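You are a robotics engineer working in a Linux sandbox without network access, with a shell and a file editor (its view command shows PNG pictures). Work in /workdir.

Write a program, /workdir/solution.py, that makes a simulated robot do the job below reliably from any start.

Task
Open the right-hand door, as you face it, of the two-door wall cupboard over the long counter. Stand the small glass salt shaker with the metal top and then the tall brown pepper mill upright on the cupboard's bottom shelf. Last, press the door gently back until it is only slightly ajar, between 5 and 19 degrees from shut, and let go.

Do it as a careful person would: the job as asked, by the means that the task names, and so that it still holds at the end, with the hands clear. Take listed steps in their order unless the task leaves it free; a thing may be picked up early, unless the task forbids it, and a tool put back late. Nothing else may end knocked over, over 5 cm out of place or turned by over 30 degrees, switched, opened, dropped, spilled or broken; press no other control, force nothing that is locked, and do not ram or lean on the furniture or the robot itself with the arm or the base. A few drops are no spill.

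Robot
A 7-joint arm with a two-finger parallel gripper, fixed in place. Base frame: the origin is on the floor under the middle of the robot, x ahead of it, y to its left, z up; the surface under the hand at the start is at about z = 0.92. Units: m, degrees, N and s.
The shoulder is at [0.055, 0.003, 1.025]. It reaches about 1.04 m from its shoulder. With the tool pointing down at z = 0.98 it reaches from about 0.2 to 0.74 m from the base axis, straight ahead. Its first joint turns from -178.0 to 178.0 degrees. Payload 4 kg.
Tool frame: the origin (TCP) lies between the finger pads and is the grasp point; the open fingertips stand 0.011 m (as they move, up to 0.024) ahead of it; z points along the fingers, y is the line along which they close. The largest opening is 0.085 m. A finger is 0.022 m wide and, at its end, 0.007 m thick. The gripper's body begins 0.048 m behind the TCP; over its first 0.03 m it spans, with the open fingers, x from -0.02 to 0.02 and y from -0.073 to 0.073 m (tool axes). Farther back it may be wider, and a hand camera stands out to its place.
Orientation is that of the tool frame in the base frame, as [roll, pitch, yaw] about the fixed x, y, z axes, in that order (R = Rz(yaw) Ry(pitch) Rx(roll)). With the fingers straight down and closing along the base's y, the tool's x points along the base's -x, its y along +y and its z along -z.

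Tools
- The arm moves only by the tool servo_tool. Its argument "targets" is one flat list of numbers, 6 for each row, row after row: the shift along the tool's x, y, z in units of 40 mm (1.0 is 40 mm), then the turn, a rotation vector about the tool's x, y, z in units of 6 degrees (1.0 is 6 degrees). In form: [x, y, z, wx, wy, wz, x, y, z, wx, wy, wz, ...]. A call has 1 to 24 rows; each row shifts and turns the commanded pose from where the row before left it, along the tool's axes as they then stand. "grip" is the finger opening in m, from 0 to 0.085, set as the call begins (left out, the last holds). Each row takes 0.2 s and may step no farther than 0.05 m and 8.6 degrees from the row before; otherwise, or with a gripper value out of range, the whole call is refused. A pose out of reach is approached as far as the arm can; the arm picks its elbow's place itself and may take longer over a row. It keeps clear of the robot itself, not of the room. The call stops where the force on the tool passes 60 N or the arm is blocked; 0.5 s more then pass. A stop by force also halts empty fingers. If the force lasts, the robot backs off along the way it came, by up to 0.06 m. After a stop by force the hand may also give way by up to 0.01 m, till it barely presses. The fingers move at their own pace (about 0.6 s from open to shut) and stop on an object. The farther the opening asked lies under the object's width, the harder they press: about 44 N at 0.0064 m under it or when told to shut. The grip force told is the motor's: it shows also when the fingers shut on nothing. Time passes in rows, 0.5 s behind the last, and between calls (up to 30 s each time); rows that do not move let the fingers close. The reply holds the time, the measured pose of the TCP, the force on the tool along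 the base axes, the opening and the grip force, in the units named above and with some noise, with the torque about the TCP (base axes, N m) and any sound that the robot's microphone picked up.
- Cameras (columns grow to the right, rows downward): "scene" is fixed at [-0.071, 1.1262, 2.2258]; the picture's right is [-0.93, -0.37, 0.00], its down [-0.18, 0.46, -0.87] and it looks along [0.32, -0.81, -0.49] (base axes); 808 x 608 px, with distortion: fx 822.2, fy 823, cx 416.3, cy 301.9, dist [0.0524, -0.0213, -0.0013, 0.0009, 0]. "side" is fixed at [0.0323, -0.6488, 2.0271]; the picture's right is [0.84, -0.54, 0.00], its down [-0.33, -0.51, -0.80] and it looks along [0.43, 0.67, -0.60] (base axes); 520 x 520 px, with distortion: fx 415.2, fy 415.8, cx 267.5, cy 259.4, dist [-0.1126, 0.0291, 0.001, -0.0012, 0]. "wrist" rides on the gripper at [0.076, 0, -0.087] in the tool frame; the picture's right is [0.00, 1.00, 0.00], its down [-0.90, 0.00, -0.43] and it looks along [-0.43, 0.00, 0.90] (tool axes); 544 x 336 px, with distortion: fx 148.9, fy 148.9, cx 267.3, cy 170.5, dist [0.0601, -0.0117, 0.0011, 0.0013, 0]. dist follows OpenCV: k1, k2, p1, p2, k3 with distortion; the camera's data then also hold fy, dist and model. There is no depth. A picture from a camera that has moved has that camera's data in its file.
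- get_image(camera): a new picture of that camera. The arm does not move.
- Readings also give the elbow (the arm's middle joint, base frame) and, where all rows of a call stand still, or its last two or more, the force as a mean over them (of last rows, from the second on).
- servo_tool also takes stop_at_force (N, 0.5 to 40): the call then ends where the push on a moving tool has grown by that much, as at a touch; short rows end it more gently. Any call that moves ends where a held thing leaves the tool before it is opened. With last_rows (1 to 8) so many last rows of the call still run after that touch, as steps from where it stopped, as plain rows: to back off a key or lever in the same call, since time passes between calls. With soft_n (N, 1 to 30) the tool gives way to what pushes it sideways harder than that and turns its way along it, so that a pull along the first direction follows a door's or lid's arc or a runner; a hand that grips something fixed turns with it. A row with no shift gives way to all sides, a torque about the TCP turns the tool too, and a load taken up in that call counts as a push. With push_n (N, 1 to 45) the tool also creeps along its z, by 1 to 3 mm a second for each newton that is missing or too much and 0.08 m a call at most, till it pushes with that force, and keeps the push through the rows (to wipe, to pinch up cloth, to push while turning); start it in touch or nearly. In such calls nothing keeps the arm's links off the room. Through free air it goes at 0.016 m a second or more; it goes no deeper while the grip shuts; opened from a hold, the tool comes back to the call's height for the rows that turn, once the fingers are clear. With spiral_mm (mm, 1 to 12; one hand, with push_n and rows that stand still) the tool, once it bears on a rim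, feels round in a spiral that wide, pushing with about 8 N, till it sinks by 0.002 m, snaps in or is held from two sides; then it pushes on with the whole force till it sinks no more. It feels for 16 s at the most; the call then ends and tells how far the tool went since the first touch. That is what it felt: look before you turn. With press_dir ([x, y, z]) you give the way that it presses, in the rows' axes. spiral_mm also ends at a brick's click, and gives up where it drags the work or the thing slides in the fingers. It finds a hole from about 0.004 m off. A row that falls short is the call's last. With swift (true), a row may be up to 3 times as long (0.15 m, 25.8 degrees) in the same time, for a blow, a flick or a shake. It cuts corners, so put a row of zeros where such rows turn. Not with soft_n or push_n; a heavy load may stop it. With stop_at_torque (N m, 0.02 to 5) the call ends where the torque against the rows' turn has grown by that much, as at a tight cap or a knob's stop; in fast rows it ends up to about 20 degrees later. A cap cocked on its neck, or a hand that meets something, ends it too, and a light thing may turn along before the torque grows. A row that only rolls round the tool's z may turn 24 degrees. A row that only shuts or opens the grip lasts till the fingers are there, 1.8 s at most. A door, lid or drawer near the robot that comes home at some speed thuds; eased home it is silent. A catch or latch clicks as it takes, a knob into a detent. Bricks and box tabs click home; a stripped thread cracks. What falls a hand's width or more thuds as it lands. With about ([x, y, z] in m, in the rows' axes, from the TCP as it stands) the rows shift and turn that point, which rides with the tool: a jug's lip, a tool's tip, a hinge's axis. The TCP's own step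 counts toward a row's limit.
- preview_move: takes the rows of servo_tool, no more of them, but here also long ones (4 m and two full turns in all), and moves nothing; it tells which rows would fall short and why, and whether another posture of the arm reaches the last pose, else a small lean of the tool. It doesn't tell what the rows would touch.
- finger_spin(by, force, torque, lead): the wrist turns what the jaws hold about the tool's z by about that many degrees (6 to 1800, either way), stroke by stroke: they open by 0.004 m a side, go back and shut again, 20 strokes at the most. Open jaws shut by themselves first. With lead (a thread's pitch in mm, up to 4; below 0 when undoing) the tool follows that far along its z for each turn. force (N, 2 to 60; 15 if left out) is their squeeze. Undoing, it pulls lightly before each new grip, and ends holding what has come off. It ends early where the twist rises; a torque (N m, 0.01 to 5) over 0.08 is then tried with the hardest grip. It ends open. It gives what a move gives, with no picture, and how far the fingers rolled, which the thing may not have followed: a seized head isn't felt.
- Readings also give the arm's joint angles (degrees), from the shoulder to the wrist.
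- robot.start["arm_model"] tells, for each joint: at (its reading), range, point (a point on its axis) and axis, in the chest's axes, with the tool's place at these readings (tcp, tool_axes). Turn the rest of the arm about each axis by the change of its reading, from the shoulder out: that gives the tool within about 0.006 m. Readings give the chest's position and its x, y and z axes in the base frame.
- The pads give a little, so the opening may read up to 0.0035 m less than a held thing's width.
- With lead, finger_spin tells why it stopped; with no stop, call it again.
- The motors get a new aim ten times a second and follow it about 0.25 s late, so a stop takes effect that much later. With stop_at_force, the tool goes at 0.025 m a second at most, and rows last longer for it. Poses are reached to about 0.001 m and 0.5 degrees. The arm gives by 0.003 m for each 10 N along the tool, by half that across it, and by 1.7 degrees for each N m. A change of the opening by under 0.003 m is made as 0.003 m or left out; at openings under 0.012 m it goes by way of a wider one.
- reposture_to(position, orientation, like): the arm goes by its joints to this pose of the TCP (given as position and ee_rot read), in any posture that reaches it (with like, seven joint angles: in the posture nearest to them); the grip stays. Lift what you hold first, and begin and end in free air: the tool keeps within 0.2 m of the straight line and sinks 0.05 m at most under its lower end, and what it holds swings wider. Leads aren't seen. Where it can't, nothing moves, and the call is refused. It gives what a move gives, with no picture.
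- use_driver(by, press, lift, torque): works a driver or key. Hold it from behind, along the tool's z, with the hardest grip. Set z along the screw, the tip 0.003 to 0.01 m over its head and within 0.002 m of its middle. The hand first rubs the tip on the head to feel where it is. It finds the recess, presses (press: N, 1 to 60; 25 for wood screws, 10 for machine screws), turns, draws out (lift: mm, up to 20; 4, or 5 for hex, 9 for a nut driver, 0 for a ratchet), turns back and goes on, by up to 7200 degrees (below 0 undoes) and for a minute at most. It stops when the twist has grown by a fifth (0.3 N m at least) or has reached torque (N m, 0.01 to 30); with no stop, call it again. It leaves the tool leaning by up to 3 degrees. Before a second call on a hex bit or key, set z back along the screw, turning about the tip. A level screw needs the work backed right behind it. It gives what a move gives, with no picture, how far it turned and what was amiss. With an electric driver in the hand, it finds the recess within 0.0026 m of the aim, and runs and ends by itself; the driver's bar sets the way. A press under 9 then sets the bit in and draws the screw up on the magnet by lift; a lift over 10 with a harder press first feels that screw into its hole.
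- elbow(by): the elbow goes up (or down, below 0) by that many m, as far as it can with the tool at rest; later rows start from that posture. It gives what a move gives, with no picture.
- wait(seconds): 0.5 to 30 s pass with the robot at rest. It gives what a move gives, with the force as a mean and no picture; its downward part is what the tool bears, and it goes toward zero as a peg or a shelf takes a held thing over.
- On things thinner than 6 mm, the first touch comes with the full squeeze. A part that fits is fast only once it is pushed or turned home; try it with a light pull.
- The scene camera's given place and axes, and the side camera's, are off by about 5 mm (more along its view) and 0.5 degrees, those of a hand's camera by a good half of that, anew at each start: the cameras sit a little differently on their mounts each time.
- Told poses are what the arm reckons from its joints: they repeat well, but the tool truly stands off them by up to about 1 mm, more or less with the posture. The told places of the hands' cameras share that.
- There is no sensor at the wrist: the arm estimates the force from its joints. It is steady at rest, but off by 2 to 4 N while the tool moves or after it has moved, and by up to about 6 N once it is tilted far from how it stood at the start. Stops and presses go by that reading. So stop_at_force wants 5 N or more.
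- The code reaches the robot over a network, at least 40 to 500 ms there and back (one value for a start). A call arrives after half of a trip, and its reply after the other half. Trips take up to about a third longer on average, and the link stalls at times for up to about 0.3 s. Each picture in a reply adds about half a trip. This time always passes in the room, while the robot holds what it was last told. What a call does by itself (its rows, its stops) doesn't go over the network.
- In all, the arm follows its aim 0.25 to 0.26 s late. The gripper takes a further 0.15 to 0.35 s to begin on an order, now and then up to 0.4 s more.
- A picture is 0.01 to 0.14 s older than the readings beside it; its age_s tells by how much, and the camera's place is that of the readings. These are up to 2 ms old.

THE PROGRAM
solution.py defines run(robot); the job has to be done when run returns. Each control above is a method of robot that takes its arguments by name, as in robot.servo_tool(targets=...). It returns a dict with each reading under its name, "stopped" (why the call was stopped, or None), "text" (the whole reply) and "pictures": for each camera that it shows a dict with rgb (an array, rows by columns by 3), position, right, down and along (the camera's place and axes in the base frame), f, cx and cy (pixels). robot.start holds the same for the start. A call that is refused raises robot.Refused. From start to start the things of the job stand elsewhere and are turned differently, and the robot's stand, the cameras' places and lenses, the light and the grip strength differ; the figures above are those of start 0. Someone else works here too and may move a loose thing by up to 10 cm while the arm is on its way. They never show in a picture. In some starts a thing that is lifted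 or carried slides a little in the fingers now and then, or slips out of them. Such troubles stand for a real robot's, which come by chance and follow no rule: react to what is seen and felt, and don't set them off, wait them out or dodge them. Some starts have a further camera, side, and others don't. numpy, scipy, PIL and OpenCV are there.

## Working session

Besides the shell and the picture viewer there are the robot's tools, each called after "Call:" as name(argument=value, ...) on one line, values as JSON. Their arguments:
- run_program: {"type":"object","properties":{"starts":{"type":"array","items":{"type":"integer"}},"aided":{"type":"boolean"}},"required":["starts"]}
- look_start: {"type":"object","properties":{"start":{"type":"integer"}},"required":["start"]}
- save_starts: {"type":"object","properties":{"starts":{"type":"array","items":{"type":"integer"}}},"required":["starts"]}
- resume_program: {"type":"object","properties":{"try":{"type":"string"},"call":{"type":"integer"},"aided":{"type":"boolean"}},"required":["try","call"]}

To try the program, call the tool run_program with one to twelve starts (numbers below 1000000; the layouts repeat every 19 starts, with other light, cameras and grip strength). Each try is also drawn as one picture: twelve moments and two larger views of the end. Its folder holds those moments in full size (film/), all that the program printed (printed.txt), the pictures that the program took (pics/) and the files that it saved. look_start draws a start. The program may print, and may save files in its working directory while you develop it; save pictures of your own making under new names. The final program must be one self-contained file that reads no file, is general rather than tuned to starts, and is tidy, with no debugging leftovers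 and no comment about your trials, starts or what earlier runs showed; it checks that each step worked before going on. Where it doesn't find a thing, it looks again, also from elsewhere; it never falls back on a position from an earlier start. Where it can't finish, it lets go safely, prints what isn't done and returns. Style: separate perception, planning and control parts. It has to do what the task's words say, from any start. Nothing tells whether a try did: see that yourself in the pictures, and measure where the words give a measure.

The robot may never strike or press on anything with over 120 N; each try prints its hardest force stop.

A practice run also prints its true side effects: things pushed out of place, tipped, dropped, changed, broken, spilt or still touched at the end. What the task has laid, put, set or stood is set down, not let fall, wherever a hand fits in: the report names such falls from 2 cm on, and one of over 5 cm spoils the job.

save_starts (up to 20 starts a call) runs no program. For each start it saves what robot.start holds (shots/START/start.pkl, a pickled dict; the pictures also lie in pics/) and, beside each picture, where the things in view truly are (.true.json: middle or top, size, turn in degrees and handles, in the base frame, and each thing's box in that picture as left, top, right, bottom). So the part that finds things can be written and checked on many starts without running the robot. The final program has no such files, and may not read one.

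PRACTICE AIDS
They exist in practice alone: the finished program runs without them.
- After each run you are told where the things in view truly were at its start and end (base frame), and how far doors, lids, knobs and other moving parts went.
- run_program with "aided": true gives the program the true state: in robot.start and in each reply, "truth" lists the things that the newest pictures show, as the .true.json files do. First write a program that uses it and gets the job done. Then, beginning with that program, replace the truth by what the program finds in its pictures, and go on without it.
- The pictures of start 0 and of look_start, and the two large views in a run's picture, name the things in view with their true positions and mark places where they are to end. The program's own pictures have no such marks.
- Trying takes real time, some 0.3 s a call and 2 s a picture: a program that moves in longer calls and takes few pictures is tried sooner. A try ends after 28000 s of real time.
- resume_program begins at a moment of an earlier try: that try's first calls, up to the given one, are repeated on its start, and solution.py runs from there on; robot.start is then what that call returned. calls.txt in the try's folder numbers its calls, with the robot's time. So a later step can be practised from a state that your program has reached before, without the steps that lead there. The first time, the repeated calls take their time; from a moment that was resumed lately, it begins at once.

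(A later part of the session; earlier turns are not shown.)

```bash
cd /workdir && ls -la . src runs && cat src/a_shapes.py src/c_planning.py
```

```text
.:
total 152
drwxr-xr-x  8 agent agent  4096 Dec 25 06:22 .
drwxr-xr-x 22 root  root   4096 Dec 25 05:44 ..
-rw-r--r--  1 agent agent  5075 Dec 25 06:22 aid_job.py
-rw-r--r--  1 agent agent  2844 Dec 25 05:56 cam.py
-rw-r--r--  1 agent agent  1462 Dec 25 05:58 ex1.py
-rw-r--r--  1 agent agent  2442 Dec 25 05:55 exlib.py
-rw-r--r--  1 agent agent   209 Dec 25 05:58 exp0.py
-rw-r--r--  1 agent agent  1927 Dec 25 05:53 kin.py
-rw-r--r--  1 agent agent  1123 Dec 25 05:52 mont.py
drwxr-xr-x  2 agent agent  4096 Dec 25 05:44 pics
-rw-r--r--  1 agent agent  2426 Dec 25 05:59 plan0.py
drwxr-xr-x  6 agent agent  4096 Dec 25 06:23 runs
drwxr-xr-x 41 agent agent  4096 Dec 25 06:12 shots
-rw-r--r--  1 agent agent 36878 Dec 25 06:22 solution.py
drwxr-xr-x  2 agent agent  4096 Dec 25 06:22 src
drwxr-xr-x  3 agent agent  4096 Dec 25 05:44 start0
-rw-r--r--  1 agent agent   722 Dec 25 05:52 summ.py
-rw-r--r--  1 agent agent   480 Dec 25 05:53 t1.py
-rw-r--r--  1 agent agent   999 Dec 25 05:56 t2.py
-rw-r--r--  1 agent agent   633 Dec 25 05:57 t3.py
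-rw-r--r--  1 agent agent  4710 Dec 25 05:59 t4.py
-rw-r--r--  1 agent agent   790 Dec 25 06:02 t5.py
-rw-r--r--  1 agent agent  1567 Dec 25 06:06 t6.py
-rw-r--r--  1 agent agent   732 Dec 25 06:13 t7.py
-rw-r--r--  1 agent agent  1858 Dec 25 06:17 t8.py
-rw-r--r--  1 agent agent   707 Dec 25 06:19 t9.py
drwxr-xr-x  2 agent agent  4096 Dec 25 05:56 v

runs:
total 24
drwxr-xr-x 6 agent agent 4096 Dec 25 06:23 .
drwxr-xr-x 8 agent agent 4096 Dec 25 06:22 ..
drwxr-xr-x 3 agent agent 4096 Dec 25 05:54 002_start13
drwxr-xr-x 4 agent agent 4096 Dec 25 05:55 003_start0
drwxr-xr-x 4 agent agent 4096 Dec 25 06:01 004_start0
drwxr-xr-x 4 agent agent 4096 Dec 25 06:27 006_start0

src:
total 44
drwxr-xr-x 2 agent agent  4096 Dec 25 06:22 .
drwxr-xr-x 8 agent agent  4096 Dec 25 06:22 ..
-rw-r--r-- 1 agent agent  4224 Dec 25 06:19 a_shapes.py
-rw-r--r-- 1 agent agent 23605 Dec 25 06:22 c_planning.py
-rw-r--r-- 1 agent agent  3974 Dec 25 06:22 d_control.py
"""Put the salt shaker and the pepper mill away in the wall cupboard and leave its door ajar.

The file has five parts: the shapes of things, perception, planning, control and the job itself.
Lengths are in metres and angles in radians. A pose is [x, y, z, yaw, dip] in the base frame: the
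hand with its camera on top and its fingers closing level, heading along yaw and pointing dip below
the horizontal. The kitchen frame has its origin on the floor under the right door's hinge, x into
the cupboard and y along the shut doors; where it lies is found from the pictures.
"""
import warnings
from dataclasses import dataclass, field, replace

import cv2
import numpy as np
from scipy import ndimage, optimize, sparse, spatial
from scipy.spatial.transform import Rotation

DEG = np.pi / 180


class Trouble(Exception):
    """A step could not be done."""


# ======================================================================================
# Shapes
# ======================================================================================

COUNTER_Z = 0.92
COUNTER_FRONT = -0.438
COUNTER_ENDS = (-0.65, 0.87)
CLUTTER_FRONT = -0.14           # behind this line the counter holds the cooking things
SHELF_Z = 1.478
DOOR_WIDTH, DOOR_THICKNESS = 0.397, 0.018
DOOR_BOTTOM, DOOR_TOP = 1.46, 2.178
CUPBOARD_WIDTH = 0.797
HANDLE_XY = (-0.038, 0.362)     # axis of the upright bar, on the shut door
HANDLE_ENDS = (1.49, 1.65)
HANDLE_RADIUS = 0.006

FULL_GAP = 0.085


@dataclass(frozen=True)
class Item:
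    """A round thing to put away."""
    name: str
    height: float
    radius: float
    grip_height: float
    grip_width: float
    dips: tuple                 # dips of the hand that suit it, the best first
    hover: float                # height over the shelf at which it is carried in


SALT = Item("salt shaker", 0.088, 0.021, 0.058, 0.040, (14 * DEG, 8 * DEG, 3 * DEG), 0.022)
PEPPER = Item("pepper mill", 0.180, 0.028, 0.085, 0.046, (8 * DEG, 2 * DEG, -3 * DEG), 0.018)


def turned(points, angle):
    """Points turned about the z axis."""
    x, y, z = np.moveaxis(np.asarray(points, float), -1, 0)
    c, s = np.cos(angle), np.sin(angle)
    return np.stack(np.broadcast_arrays(c * x - s * y, s * x + c * y, z), -1)


def vectors(*parts):
    """Numbers and arrays joined along a new last axis."""
    return np.stack(np.broadcast_arrays(*parts), -1).astype(float)


@dataclass(frozen=True)
class Kitchen:
    """Where the kitchen frame lies in the base frame."""
    x: float
    y: float
    yaw: float

    def to_base(self, points):
        return turned(points, self.yaw) + [self.x, self.y, 0.0]

    def from_base(self, points):
        return turned(np.asarray(points, float) - [self.x, self.y, 0.0], -self.yaw)

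    def pose(self, points, yaw, dip):
        """The hand pose at a kitchen point, with a heading in the kitchen frame."""
        return vectors(*np.moveaxis(self.to_base(points), -1, 0), yaw + self.yaw, dip)


def pose_axes(poses):
    """The tool's x, y and z axes as the columns of a matrix."""
    yaw, dip = poses[..., 3], poses[..., 4]
    ahead = vectors(np.cos(yaw) * np.cos(dip), np.sin(yaw) * np.cos(dip), -np.sin(dip))
    across = vectors(np.sin(yaw), -np.cos(yaw), 0.0)
    return np.stack([np.cross(across, ahead), across, ahead], -1)


def shifted(poses, back=0.0, up=0.0):
    """Poses drawn back level along their heading, and raised."""
    yaw = poses[..., 3]
    return poses + vectors(-back * np.cos(yaw), -back * np.sin(yaw), up, 0.0, 0.0)


@dataclass(frozen=True)
class Hand:
    """The fingers' opening and what they hold."""
    gap: float = FULL_GAP
    item: Item = None
    dip: float = 0.0            # dip at which the item stands upright
    drop: float = 0.0           # how far its foot lies below the TCP


@dataclass(frozen=True)
class Room:
    """What is known of the surroundings."""
    kitchen: Kitchen
    door: float = 0.0
    feet: dict = field(default_factory=dict)    # Item -> middle of its foot, base frame

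    def with_item(self, item, foot):
        return replace(self, feet={**self.feet, item: np.asarray(foot, float)})

    def without(self, item):
        return replace(self, feet={i: f for i, f in self.feet.items() if i != item})


# ======================================================================================
# Planning
# ======================================================================================

class Arm:
    """Kinematics of the arm, for many postures at once."""

    def __init__(self, start):
        model = start["arm_model"]
        chest, origin = np.array(start["chest axes"]), np.array(start["chest position"])
        self.rest = np.radians(model["at"])
        self.limits = np.radians(model["range"])
        self.points = np.array(model["point"]) @ chest + origin
        self.axes = np.array(model["axis"]) @ chest
        self.axes /= np.linalg.norm(self.axes, axis=1, keepdims=True)
        self.tcp = np.array(model["tcp"]) @ chest + origin
        self.tool = Rotation.from_matrix((np.array(model["tool_axes"]) @ chest).T).as_matrix()
        self.skew = np.cross(np.eye(3), self.axes[:, None])

    def forward(self, q):
        """The TCP, the tool's axes, and a point on and the direction of each joint's axis."""
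        turn = np.broadcast_to(np.eye(3), q.shape[:-1] + (3, 3))
        shift = np.zeros(q.shape[:-1] + (3,))
        points, axes = [], []
        for j, skew in enumerate(self.skew):
            points.append(turn @ self.points[j] + shift)
            axes.append(turn @ self.axes[j])
            angle = (q[..., j] - self.rest[j])[..., None, None]
            turn = turn @ (np.eye(3) + np.sin(angle) * skew + (1 - np.cos(angle)) * (skew @ skew))
            shift = points[j] - turn @ self.points[j]
        return turn @ self.tcp + shift, turn @ self.tool, np.stack(points, -2), np.stack(axes, -2)

    def solve(self, q, poses, steps):
        """Reach the poses with the least joint motion, as the servo does.

        Returns the postures, the error left, and how far each posture is from a singular one.
        """
        wanted = pose_axes(poses)
        for step in range(steps + 1):
            tcp, tool, points, axes = self.forward(q)
            twist = Rotation.from_matrix(wanted @ tool.swapaxes(1, 2)).as_rotvec()
            error = np.hstack([poses[:, :3] - tcp, twist])
            rates = np.concatenate([np.cross(axes, tcp[:, None] - points), axes], -1)
            gram = rates.swapaxes(1, 2) @ rates + 1e-5 * np.eye(6)
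            if step < steps:
                change = (rates @ np.linalg.solve(gram, error[..., None]))[..., 0]
                change /= np.maximum(1.0, np.abs(change).max(1, keepdims=True) / 0.6)
                q = np.clip(q + change, *self.limits.T)
        return q, np.linalg.norm(error, axis=1), np.sqrt(np.linalg.eigvalsh(gram)[:, 0])

    def slack(self, q):
        """The smallest distance of a joint from the end of its range."""
        return np.minimum(q - self.limits[:, 0], self.limits[:, 1] - q).min(-1)


def box_distance(points, low, high):
    x, y, z = (np.maximum(np.maximum(low[k] - points[..., k], points[..., k] - high[k]), 0)
               for k in range(3))
    return np.sqrt(x * x + y * y + z * z)


def rod_distance(points, start, end):
    along, offset = np.subtract(end, start), points - start
    share = np.clip((offset * along).sum(-1) / (along * along).sum(-1), 0, 1)
    return np.linalg.norm(offset - share[..., None] * along, axis=-1)


def pillar_distance(points, foot, radius, height):
    x, y, z = np.moveaxis(points - foot, -1, 0)
    return np.hypot(np.maximum(np.hypot(x, y) - radius, 0), np.maximum(np.maximum(-z, z - height), 0))


class Clearance:
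    """Distances of the arm, the hand and its load, all taken as balls, from their surroundings."""

    ARM_BALLS, FINGER_BALLS = 11, 6
    FURNITURE = (                                                       # boxes, kitchen frame
        ((COUNTER_FRONT, -0.70, 0.0), (0.4, 0.9, COUNTER_Z)),           # counter
        ((0.14, -0.90, 0.0), (0.4, 0.9, 1.22)),                         # bottles at the wall
        ((-0.50, 0.86, 0.0), (0.4, 2.0, 1.15)),                         # cooker and pans
        ((-0.20, 0.85, 1.55), (0.4, 2.0, 2.5)),                         # cooker hood
        ((0.26, -2.0, 0.0), (0.4, 2.0, 2.5)),                           # wall and its rail
        ((-2.0, -2.0, 0.0), (0.4, -0.80, 2.5)),                         # end wall
        ((DOOR_THICKNESS, 0.0, DOOR_BOTTOM), (0.4, 0.4, SHELF_Z)),      # bottom shelf
        ((0.0, 0.0, DOOR_BOTTOM), (0.4, 0.028, 2.5)),                   # side and hinges
        ((0.03, 0.0, 1.694), (0.4, 0.4, 2.5)),                          # upper shelves
        ((0.0, 0.4, DOOR_BOTTOM), (0.4, CUPBOARD_WIDTH, 2.5)),          # left half
        ((-0.045, 0.428, 1.485), (0.0, 0.442, 1.655)))                  # left handle
    DOOR = (((0.0, 0.0, DOOR_BOTTOM), (DOOR_THICKNESS, DOOR_WIDTH, DOOR_TOP)),
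            ((-0.045, 0.355, 1.485), (0.0, 0.369, 1.655)))
    STAND = (((-0.05, 0.16, 0.7), (-0.05, 0.16, 1.5), 0.032),           # rods, base frame: mast
             ((-0.025, 0.125, 1.55), (-0.025, 0.195, 1.55), 0.072))    # head on the mast

    def __init__(self, arm, room, hand):
        self.arm, self.room = arm, room
        self.hand_balls = self._hand_balls(hand)
        arm_radii = [0.058, 0.056, 0.058, 0.06, 0.06, 0.058, 0.052, 0.05, 0.05, 0.048, 0.048]
        self.radii = np.r_[arm_radii, self.hand_balls[:, 3]]

    @staticmethod
    def _hand_balls(hand):
        """Rows of x, y, z in the tool frame and the radius, the fingers first."""
        half = hand.gap / 2
        advance = np.sqrt(0.0575 ** 2 - (half - 0.0055) ** 2) - 0.044
        finger = [(half + 0.002, advance + 0.002, 0.011), (half + 0.004, advance - 0.018, 0.012),
                  (half + 0.017, advance - 0.040, 0.015), (0.04 + 0.4 * half, -0.058, 0.016),
                  (0.056, -0.08, 0.016)]
        balls = [(0.0, side * y, z, r) for y, z, r in finger for side in (1, -1)]
        balls += [(0.0, 0.0, -0.08, 0.035), (0.0, 0.0, -0.12, 0.039), (0.0, 0.0, -0.165, 0.039),
                  (0.0, 0.0, -0.21, 0.04), (0.0, 0.0, -0.255, 0.05), (-0.035, 0.0, -0.1, 0.023),
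                  (0.076, 0.0, -0.095, 0.026), (0.055, 0.025, -0.148, 0.027),
                  (0.055, -0.025, -0.148, 0.027)]
        if hand.item:
            up, r = np.array([np.cos(hand.dip), 0.0, -np.sin(hand.dip)]), hand.item.radius
            balls += [(*(h - hand.drop) * up, r) for h in np.linspace(r, hand.item.height - r, 5)]
        return np.array(balls)

    def __call__(self, q, door=None):
        """The clearance of each ball. With door angles given, the fingers may touch the door."""
        tcp, tool, points, axes = self.arm.forward(q)
        shoulder, elbow, wrist = points[:, 1:2], points[:, 3:4], points[:, 5:6]
        both = np.array([[1.0], [-1.0]])
        balls = np.concatenate([
            shoulder + np.array([[0.3], [0.55], [0.8]]) * (elbow - shoulder),
            elbow + 0.025 * both * axes[:, 3:4],
            elbow + np.array([[0.22], [0.42], [0.62], [0.8]]) * (wrist - elbow),
            wrist + 0.022 * both * axes[:, 5:6],
            tcp[:, None] + self.hand_balls[:, :3] @ tool.swapaxes(1, 2)], 1)
        local = self.room.kitchen.from_base(balls)
        gaps = [box_distance(local, *box) for box in self._boxes()]
        gaps += [pillar_distance(balls, foot, item.radius, item.height)
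                 for item, foot in self.room.feet.items()]
        on_door = turned(local, -self.room.door if door is None else -door[:, None])
        to_door = np.minimum(*(box_distance(on_door, *box) for box in self.DOOR))
        if door is not None:
            to_door[:, self.ARM_BALLS:self.ARM_BALLS + self.FINGER_BALLS] = np.inf
        to_self = np.minimum(rod_distance(balls, shoulder, elbow),
                             rod_distance(balls, shoulder, shoulder - [0.0, 0.0, 0.4])) - 0.06
        to_self[:, :8] = np.inf
        for start, end, radius in self.STAND:
            to_self = np.minimum(to_self, rod_distance(balls, start, end) - radius)
        # The arm also watches out for the robot itself, so half the margin will do there.
        return np.minimum(np.minimum.reduce(gaps + [to_door]) - self.radii, 2 * (to_self - self.radii))

    def _boxes(self):
        on_counter = [self.room.kitchen.from_base(foot)[0] for foot in self.room.feet.values()
                      if foot[2] < SHELF_Z - 0.1]
        front = max([CLUTTER_FRONT] + [x + 0.055 for x in on_counter])
        return self.FURNITURE + (((front, -0.9, 0.0), (0.4, 0.9, 1.075)),)


@dataclass
class Option:
    """One way to do a manoeuvre."""
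    cost: float
    choice: np.ndarray
    first: np.ndarray           # posture at its beginning
    last: np.ndarray            # and at its end


class Manoeuvre:
    """A family of tool paths for the servo, one for each choice of values within bounds."""
    bounds = ()

    def path(self, choice):
        """The poses, with the steps along the last axis but one."""
        raise NotImplementedError

    def doors(self, choice):
        """The door's angle at each step, where the hand works the door."""
        return None

    def dislike(self, choice):
        """The cost of a choice as such."""
        return 0.0

    def stages(self, room):
        """The room and the hand at each step."""
        raise NotImplementedError


def steps_between(first, last, count):
    """count evenly spaced poses after first, up to last."""
    share = np.arange(1, count + 1)[:, None] / count
    return first[..., None, :] + share * (last - first)[..., None, :]


class Pull(Manoeuvre):
    """Take the handle, swing the door, and draw back. The hand swivels on the round bar.

    Chosen are the door's final angle, the hand's heading against the door at first and at last,
    and its dip.
    """
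    GAP, RELEASE_GAP, HEIGHT = 0.05, 0.032, 1.55
    APPROACH, ARC = 4, 20

    def __init__(self, room, final_angles):
        self.kitchen, self.door = room.kitchen, room.door
        self.bounds = (final_angles, (-25 * DEG, 20 * DEG), (-68 * DEG, 20 * DEG), (-40 * DEG, 0.0))

    def doors(self, choice):
        share = np.r_[np.zeros(self.APPROACH), np.linspace(0, 1, self.ARC + 1), np.ones(3)]
        return self.door + share * (choice[..., :1] - self.door)

    def path(self, choice):
        door = self.doors(choice)
        share = (door - self.door) / (choice[..., :1] - self.door)
        heading = door + choice[..., 1:2] + share * (choice[..., 2:3] - choice[..., 1:2])
        poses = self.kitchen.pose(turned([*HANDLE_XY, self.HEIGHT], door), heading, choice[..., 3:4])
        back = np.r_[np.linspace(0.13, 0, self.APPROACH + 1), np.zeros(self.ARC), 0.03, 0.06, 0.09]
        return shifted(poses, back)

    def dislike(self, choice):
        final, first, last, dip = choice.T
        return (3.0 * (self.bounds[0][1] - final) + 12.0 * np.maximum(88 * DEG - final, 0) + 3.0 * first ** 2
                + 0.5 * (dip + 15 * DEG) ** 2 + 8.0 * np.maximum(-last - 45 * DEG, 0) ** 2)

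    def stages(self, room):
        return ([(room, Hand(self.GAP))] * (self.APPROACH + 1) + [(room, Hand(0.012))] * (self.ARC - 1)
                + [(room, Hand(self.RELEASE_GAP))] * 4)


class Press(Manoeuvre):
    """Press the door towards shut with the closed fingertips on its bottom rail, and draw back.

    Chosen are the distance from the hinge, the hand's heading against the door at first and at
    last, and its dip.
    """
    HEIGHT, STAND_OFF = 1.495, 0.07
    APPROACH, ARC = 2, 20
    bounds = ((0.22, 0.29), (-60 * DEG, 30 * DEG), (-35 * DEG, 35 * DEG), (-60 * DEG, -5 * DEG))

    def __init__(self, room, final):
        self.kitchen, self.door, self.final = room.kitchen, room.door, final

    def doors(self, choice):
        angles = np.r_[[self.door] * self.APPROACH, np.linspace(self.door, self.final, self.ARC + 1),
                       [self.final] * 2]
        return np.broadcast_to(angles, choice.shape[:-1] + angles.shape)

    def path(self, choice):
        door, dip = self.doors(choice), choice[..., 3:4]
        share = (door - self.door) / (self.final - self.door)
        slant = choice[..., 1:2] + share * (choice[..., 2:3] - choice[..., 1:2])
        tip = ((0.024 * np.cos(dip) + 0.011 * np.abs(np.sin(dip))) * np.cos(slant)
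               + 0.007 * np.abs(np.sin(slant)))
        off = self.STAND_OFF * np.r_[1.0, 0.5, np.zeros(self.ARC + 1), 0.6, 1.2]
        on_door = vectors(-tip - off, choice[..., :1], self.HEIGHT + 0.02 * np.sin(dip))
        return self.kitchen.pose(turned(on_door, door), door + slant, dip)

    def dislike(self, choice):
        radius, first, last, dip = choice.T
        return 5.0 * (0.29 - radius) + 1.0 * first ** 2 + 3.0 * last ** 2 + (dip + 25 * DEG) ** 2

    def stages(self, room):
        return [(room, Hand(0.0))] * (self.APPROACH + self.ARC + 3)


class Pick(Manoeuvre):
    """Come at a standing item from the side, grip it and lift it. Chosen is the heading."""
    LOOK, NEAR, GRIP = 0, 3, 5
    bounds = ((-170 * DEG, 170 * DEG),)

    def __init__(self, item, foot, dip):
        self.item, self.foot, self.dip = item, foot, dip
        self.hand = Hand(item.grip_width, item, dip, item.grip_height)

    def path(self, choice):
        grip = vectors(*(self.foot + [0.0, 0.0, self.item.grip_height]), choice[..., :1], self.dip)
        back = np.array([0.12, 0.10, 0.08, 0.06, 0.03, 0.0, 0.0, 0.0, 0.0])
        up = np.array([0.05, 0.03, 0.015, 0.005, 0.0, 0.0, 0.04, 0.08, 0.12])
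        return shifted(grip, back, up)

    def stages(self, room):
        return ([(room, Hand())] * (self.NEAR + 1) + [(room.without(self.item), Hand())] * 2
                + [(room.without(self.item), self.hand)] * 3)


class Place(Manoeuvre):
    """Carry the held item in over the shelf, set it down and draw back.

    Chosen are its place in the kitchen frame, and the heading.
    """
    OVER, DOWN = 5, 6

    def __init__(self, room, hand, lane):
        self.kitchen, self.hand = room.kitchen, hand
        self.gap = hand.item.grip_width + 0.02
        self.bounds = ((0.048 + hand.item.radius, 0.12), lane, (-40 * DEG, 40 * DEG))

    def foot(self, choice):
        return self.kitchen.to_base(vectors(choice[..., 0], choice[..., 1], SHELF_Z))

    def path(self, choice):
        x, y, heading = choice[..., :1], choice[..., 1:2], choice[..., 2:3]
        down = self.kitchen.pose(vectors(x, y, SHELF_Z + self.hand.drop), heading, self.hand.dip)
        back = np.r_[np.linspace(1, 0, self.OVER + 1), 0.0, 0.25, 0.5, 0.75, 1.0]
        up = np.array([1.0, 1.0, 1.0, 1.0, 0.75, 0.5, 0.0, 0.1, 0.3, 0.6, 0.9])
        return shifted(down, back * (x + 0.07) / np.cos(heading), up * self.hand.item.hover)

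    def dislike(self, choice):
        x, y, heading = choice.T
        leave_room = 10.0 * (self.bounds[1][1] - y) if self.hand.item is SALT else 0.0
        return 30.0 * np.maximum(0.10 - x, 0) + 0.5 * heading ** 2 + leave_room

    def stages(self, room):
        return [(room, self.hand)] * (self.OVER + 1) + [(room, Hand(self.gap))] * 5


class Planner:
    """Chooses manoeuvres and the routes between them."""

    JOINT_WEIGHTS = np.array([1.0, 1.2, 0.7, 1.0, 0.5, 0.7, 0.35])
    LEAST_GAP, GOOD_GAP = 0.006, 0.035
    LEAST_SLACK, MOST_TILT = 5 * DEG, 22 * DEG

    def __init__(self, arm):
        self.arm = arm
        self.random = np.random.default_rng(0)
        self.roadmap = self._spread_postures(16000)

    def _any_postures(self, count):
        return self.random.uniform(*self.arm.limits.T, (count, 7))

    def _spread_postures(self, count):
        """Postures with the hand about level, all over the space before the robot."""
        radius, bearing, height, swing, dip = self.random.uniform(
            (0.2, -1.9, 1.05, -2.2, -0.5), (0.8, 1.9, 1.7, 2.2, 0.6), (count, 5)).T
        poses = vectors(radius * np.cos(bearing), radius * np.sin(bearing), height, bearing + swing, dip)
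        q, error, _ = self.arm.solve(self._any_postures(count), poses, 20)
        return q[(error < 0.02) & (self.arm.slack(q) > self.LEAST_SLACK)]

    def rehearse(self, manoeuvre, room, choices, seeds, begin=0):
        """Follow each choice's path from its seed posture; the cost is infinite where that fails."""
        paths, doors = manoeuvre.path(choices), manoeuvre.doors(choices)
        first, _, _ = self.arm.solve(seeds, paths[:, begin], 20)
        q, worst = first.copy(), np.zeros(len(seeds))
        alive = np.arange(len(seeds))
        total = np.zeros(len(seeds))
        for step, stage in list(enumerate(manoeuvre.stages(room)))[begin:]:
            moved, error, ease = self.arm.solve(q[alive], paths[alive, step], 3)
            gaps = Clearance(self.arm, *stage)(moved, None if doors is None else doors[alive, step])
            slack, jump = self.arm.slack(moved), np.abs(moved - q[alive]).max(1)
            strain = (((np.maximum(self.GOOD_GAP - gaps, 0) / 0.02) ** 3).sum(1)
                      + (np.maximum(20 * DEG - slack, 0) / (10 * DEG)) ** 2
                      + (np.maximum(0.08 - ease, 0) / 0.03) ** 2)
            q[alive] = moved
            total[alive] += strain / paths.shape[1]
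            worst[alive] = np.maximum(worst[alive], strain)
            alive = alive[(error < 0.001) & (gaps.min(1) > self.LEAST_GAP) & (jump < 25 * DEG)
                          & (slack > self.LEAST_SLACK) & (ease > 0.02)]
            if not len(alive):
                break
        cost = np.full(len(seeds), np.inf)
        cost[alive] = (0.5 * worst + total + manoeuvre.dislike(choices))[alive]
        return cost, first, q

    def options(self, manoeuvre, room, near, count=2500):
        """Good ways to do a manoeuvre, in unlike postures, the best first."""
        low, high = np.array(manoeuvre.bounds).T
        choices, seeds = self.random.uniform(low, high, (count, len(low))), self._any_postures(count)
        seeds[:count // 10] = near
        found = []
        for spread in (0.2, 0.1, 0.05):
            cost, first, last = self.rehearse(manoeuvre, room, choices, seeds)
            cost += 0.25 * np.linalg.norm((first - near) * self.JOINT_WEIGHTS, axis=1)
            found += [Option(*row) for row in zip(cost, choices, first, last) if np.isfinite(row[0])]
            found = self._unlike(found)
            if not found:
                choices, seeds = self.random.uniform(low, high, choices.shape), self._any_postures(count)
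                continue
            parents = self.random.choice(found, count // 3)
            choices = np.array([option.choice for option in parents])
            choices = np.clip(self.random.normal(choices, spread * (high - low)), low, high)
            seeds = self.random.normal([option.first for option in parents], 2 * spread)
            count = len(seeds) * 3
        return found

    @staticmethod
    def _unlike(options, most=12):
        kept = []
        for option in sorted(options, key=lambda option: option.cost):
            if all(np.abs(option.first - other.first).max() > 1.0 for other in kept):
                kept.append(option)
                if len(kept) == most:
                    break
        return kept

    def route(self, room, hand, start, options, barred=()):
        """A clear way in joint space to the beginning of the option that is best with its way.

        Returns that option and the postures on the way, or None. A held item stays about upright.
        """
        ends = np.array([start] + [option.first for option in options])
        is_free = self._freedom(room, hand, ends, barred)
        around = np.repeat(ends, [600] + [40] * len(options), 0)
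        around += self.random.normal(size=around.shape) * self.random.uniform(0.1, 0.6, (len(around), 1))
        towards = self.random.choice(np.vstack([self.roadmap[:30], ends[1:]]), 1500) - start
        between = self.random.normal(start + self.random.random((1500, 1)) * towards, 0.45)
        groups = [ends] + [group[is_free(group)] for group in (around, between, self.roadmap)]
        nodes, graph = np.vstack(groups), self._neighbour_graph(groups)
        checked = set()
        for _ in range(1500):
            lengths, before = sparse.csgraph.dijkstra(graph, indices=0, return_predecessors=True)
            totals = 0.5 * lengths[1:len(ends)] + [option.cost for option in options]
            if not np.isfinite(totals.min()):
                break
            chain = [1 + int(totals.argmin())]
            while chain[0] != 0:
                chain.insert(0, int(before[chain[0]]))
            fresh = [edge for edge in zip(chain, chain[1:]) if edge not in checked]
            blocked = [(a, b) for a, b in fresh if not is_free(joint_line(nodes[a], nodes[b])).all()]
            if not blocked:
                return options[chain[-1] - 1], self._straightened(list(nodes[chain]), is_free)
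            checked.update(fresh)
            for a, b in blocked:
                graph[a, b] = graph[b, a] = np.inf
        return None

    def _freedom(self, room, hand, ends, barred):
        """A test for postures on a route; close to its ends, less room than usual is asked."""
        clearance = Clearance(self.arm, room, hand)
        end_gaps = clearance(ends)
        least_slack = min(self.LEAST_SLACK, self.arm.slack(ends[0]) - 0.001)
        up = np.array([np.cos(hand.dip), 0.0, -np.sin(hand.dip)])

        def is_free(q):
            away = np.linalg.norm(q[:, None] - ends, axis=2)
            asked = np.minimum(end_gaps[away.argmin(1)] - 0.004 + 0.02 * away.min(1)[:, None], self.GOOD_GAP)
            free = (clearance(q) > asked).all(1) & (self.arm.slack(q) > least_slack)
            for posture in barred:
                free &= np.linalg.norm(q - posture, axis=1) > 0.2
            if hand.item:
                free &= self.arm.forward(q)[1][:, 2] @ up > np.cos(self.MOST_TILT)
            return free
        return is_free

    def _neighbour_graph(self, groups):
        """Each node is joined to its nearest ones in every group; the first group holds the ends."""
        places = np.vstack(groups) * self.JOINT_WEIGHTS
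        firsts = np.cumsum([0] + [len(group) for group in groups])
        pairs = [(np.zeros(firsts[1], int), np.arange(firsts[1]))]
        for begin, end in zip(firsts[1:], firsts[2:]):
            tree = spatial.cKDTree(places[begin:end])
            for count, neighbours in ((max(end, firsts[-2]), 10), (firsts[1], 60)):
                nearest = tree.query(places[:count], range(1, 1 + min(neighbours, end - begin)))[1]
                pairs.append((np.repeat(np.arange(count), nearest.shape[1]), begin + nearest.ravel()))
        a, b = np.hstack(pairs)
        a, b = np.unique([np.r_[a, b], np.r_[b, a]], axis=1)
        lengths = np.linalg.norm(places[a] - places[b], axis=1) + 0.05
        return sparse.csr_matrix((lengths, (a, b)), (len(places), len(places)))

    def _straightened(self, way, is_free):
        """The way with its corners cut, and as few of them left as will do."""
        for _ in range(60):
            if len(way) < 3:
                break
            i, j = np.sort(self.random.choice(len(way) - 1, 2, replace=False))
            a, b = (way[k] + self.random.random() * (way[k + 1] - way[k]) for k in (i, j))
            if is_free(joint_line(a, b)).all():
                way = way[:i + 1] + [a, b] + way[j + 1:]
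        kept = [0]
        while kept[-1] < len(way) - 1:
            i = kept[-1]
            kept.append(next((j for j in range(len(way) - 1, i + 1, -1)
                              if is_free(joint_line(way[i], way[j])).all()), i + 1))
        return [way[k] for k in kept]


def joint_line(first, last):
    return np.linspace(first, last, 2 + int(np.abs(last - first).max() / 0.03))
```

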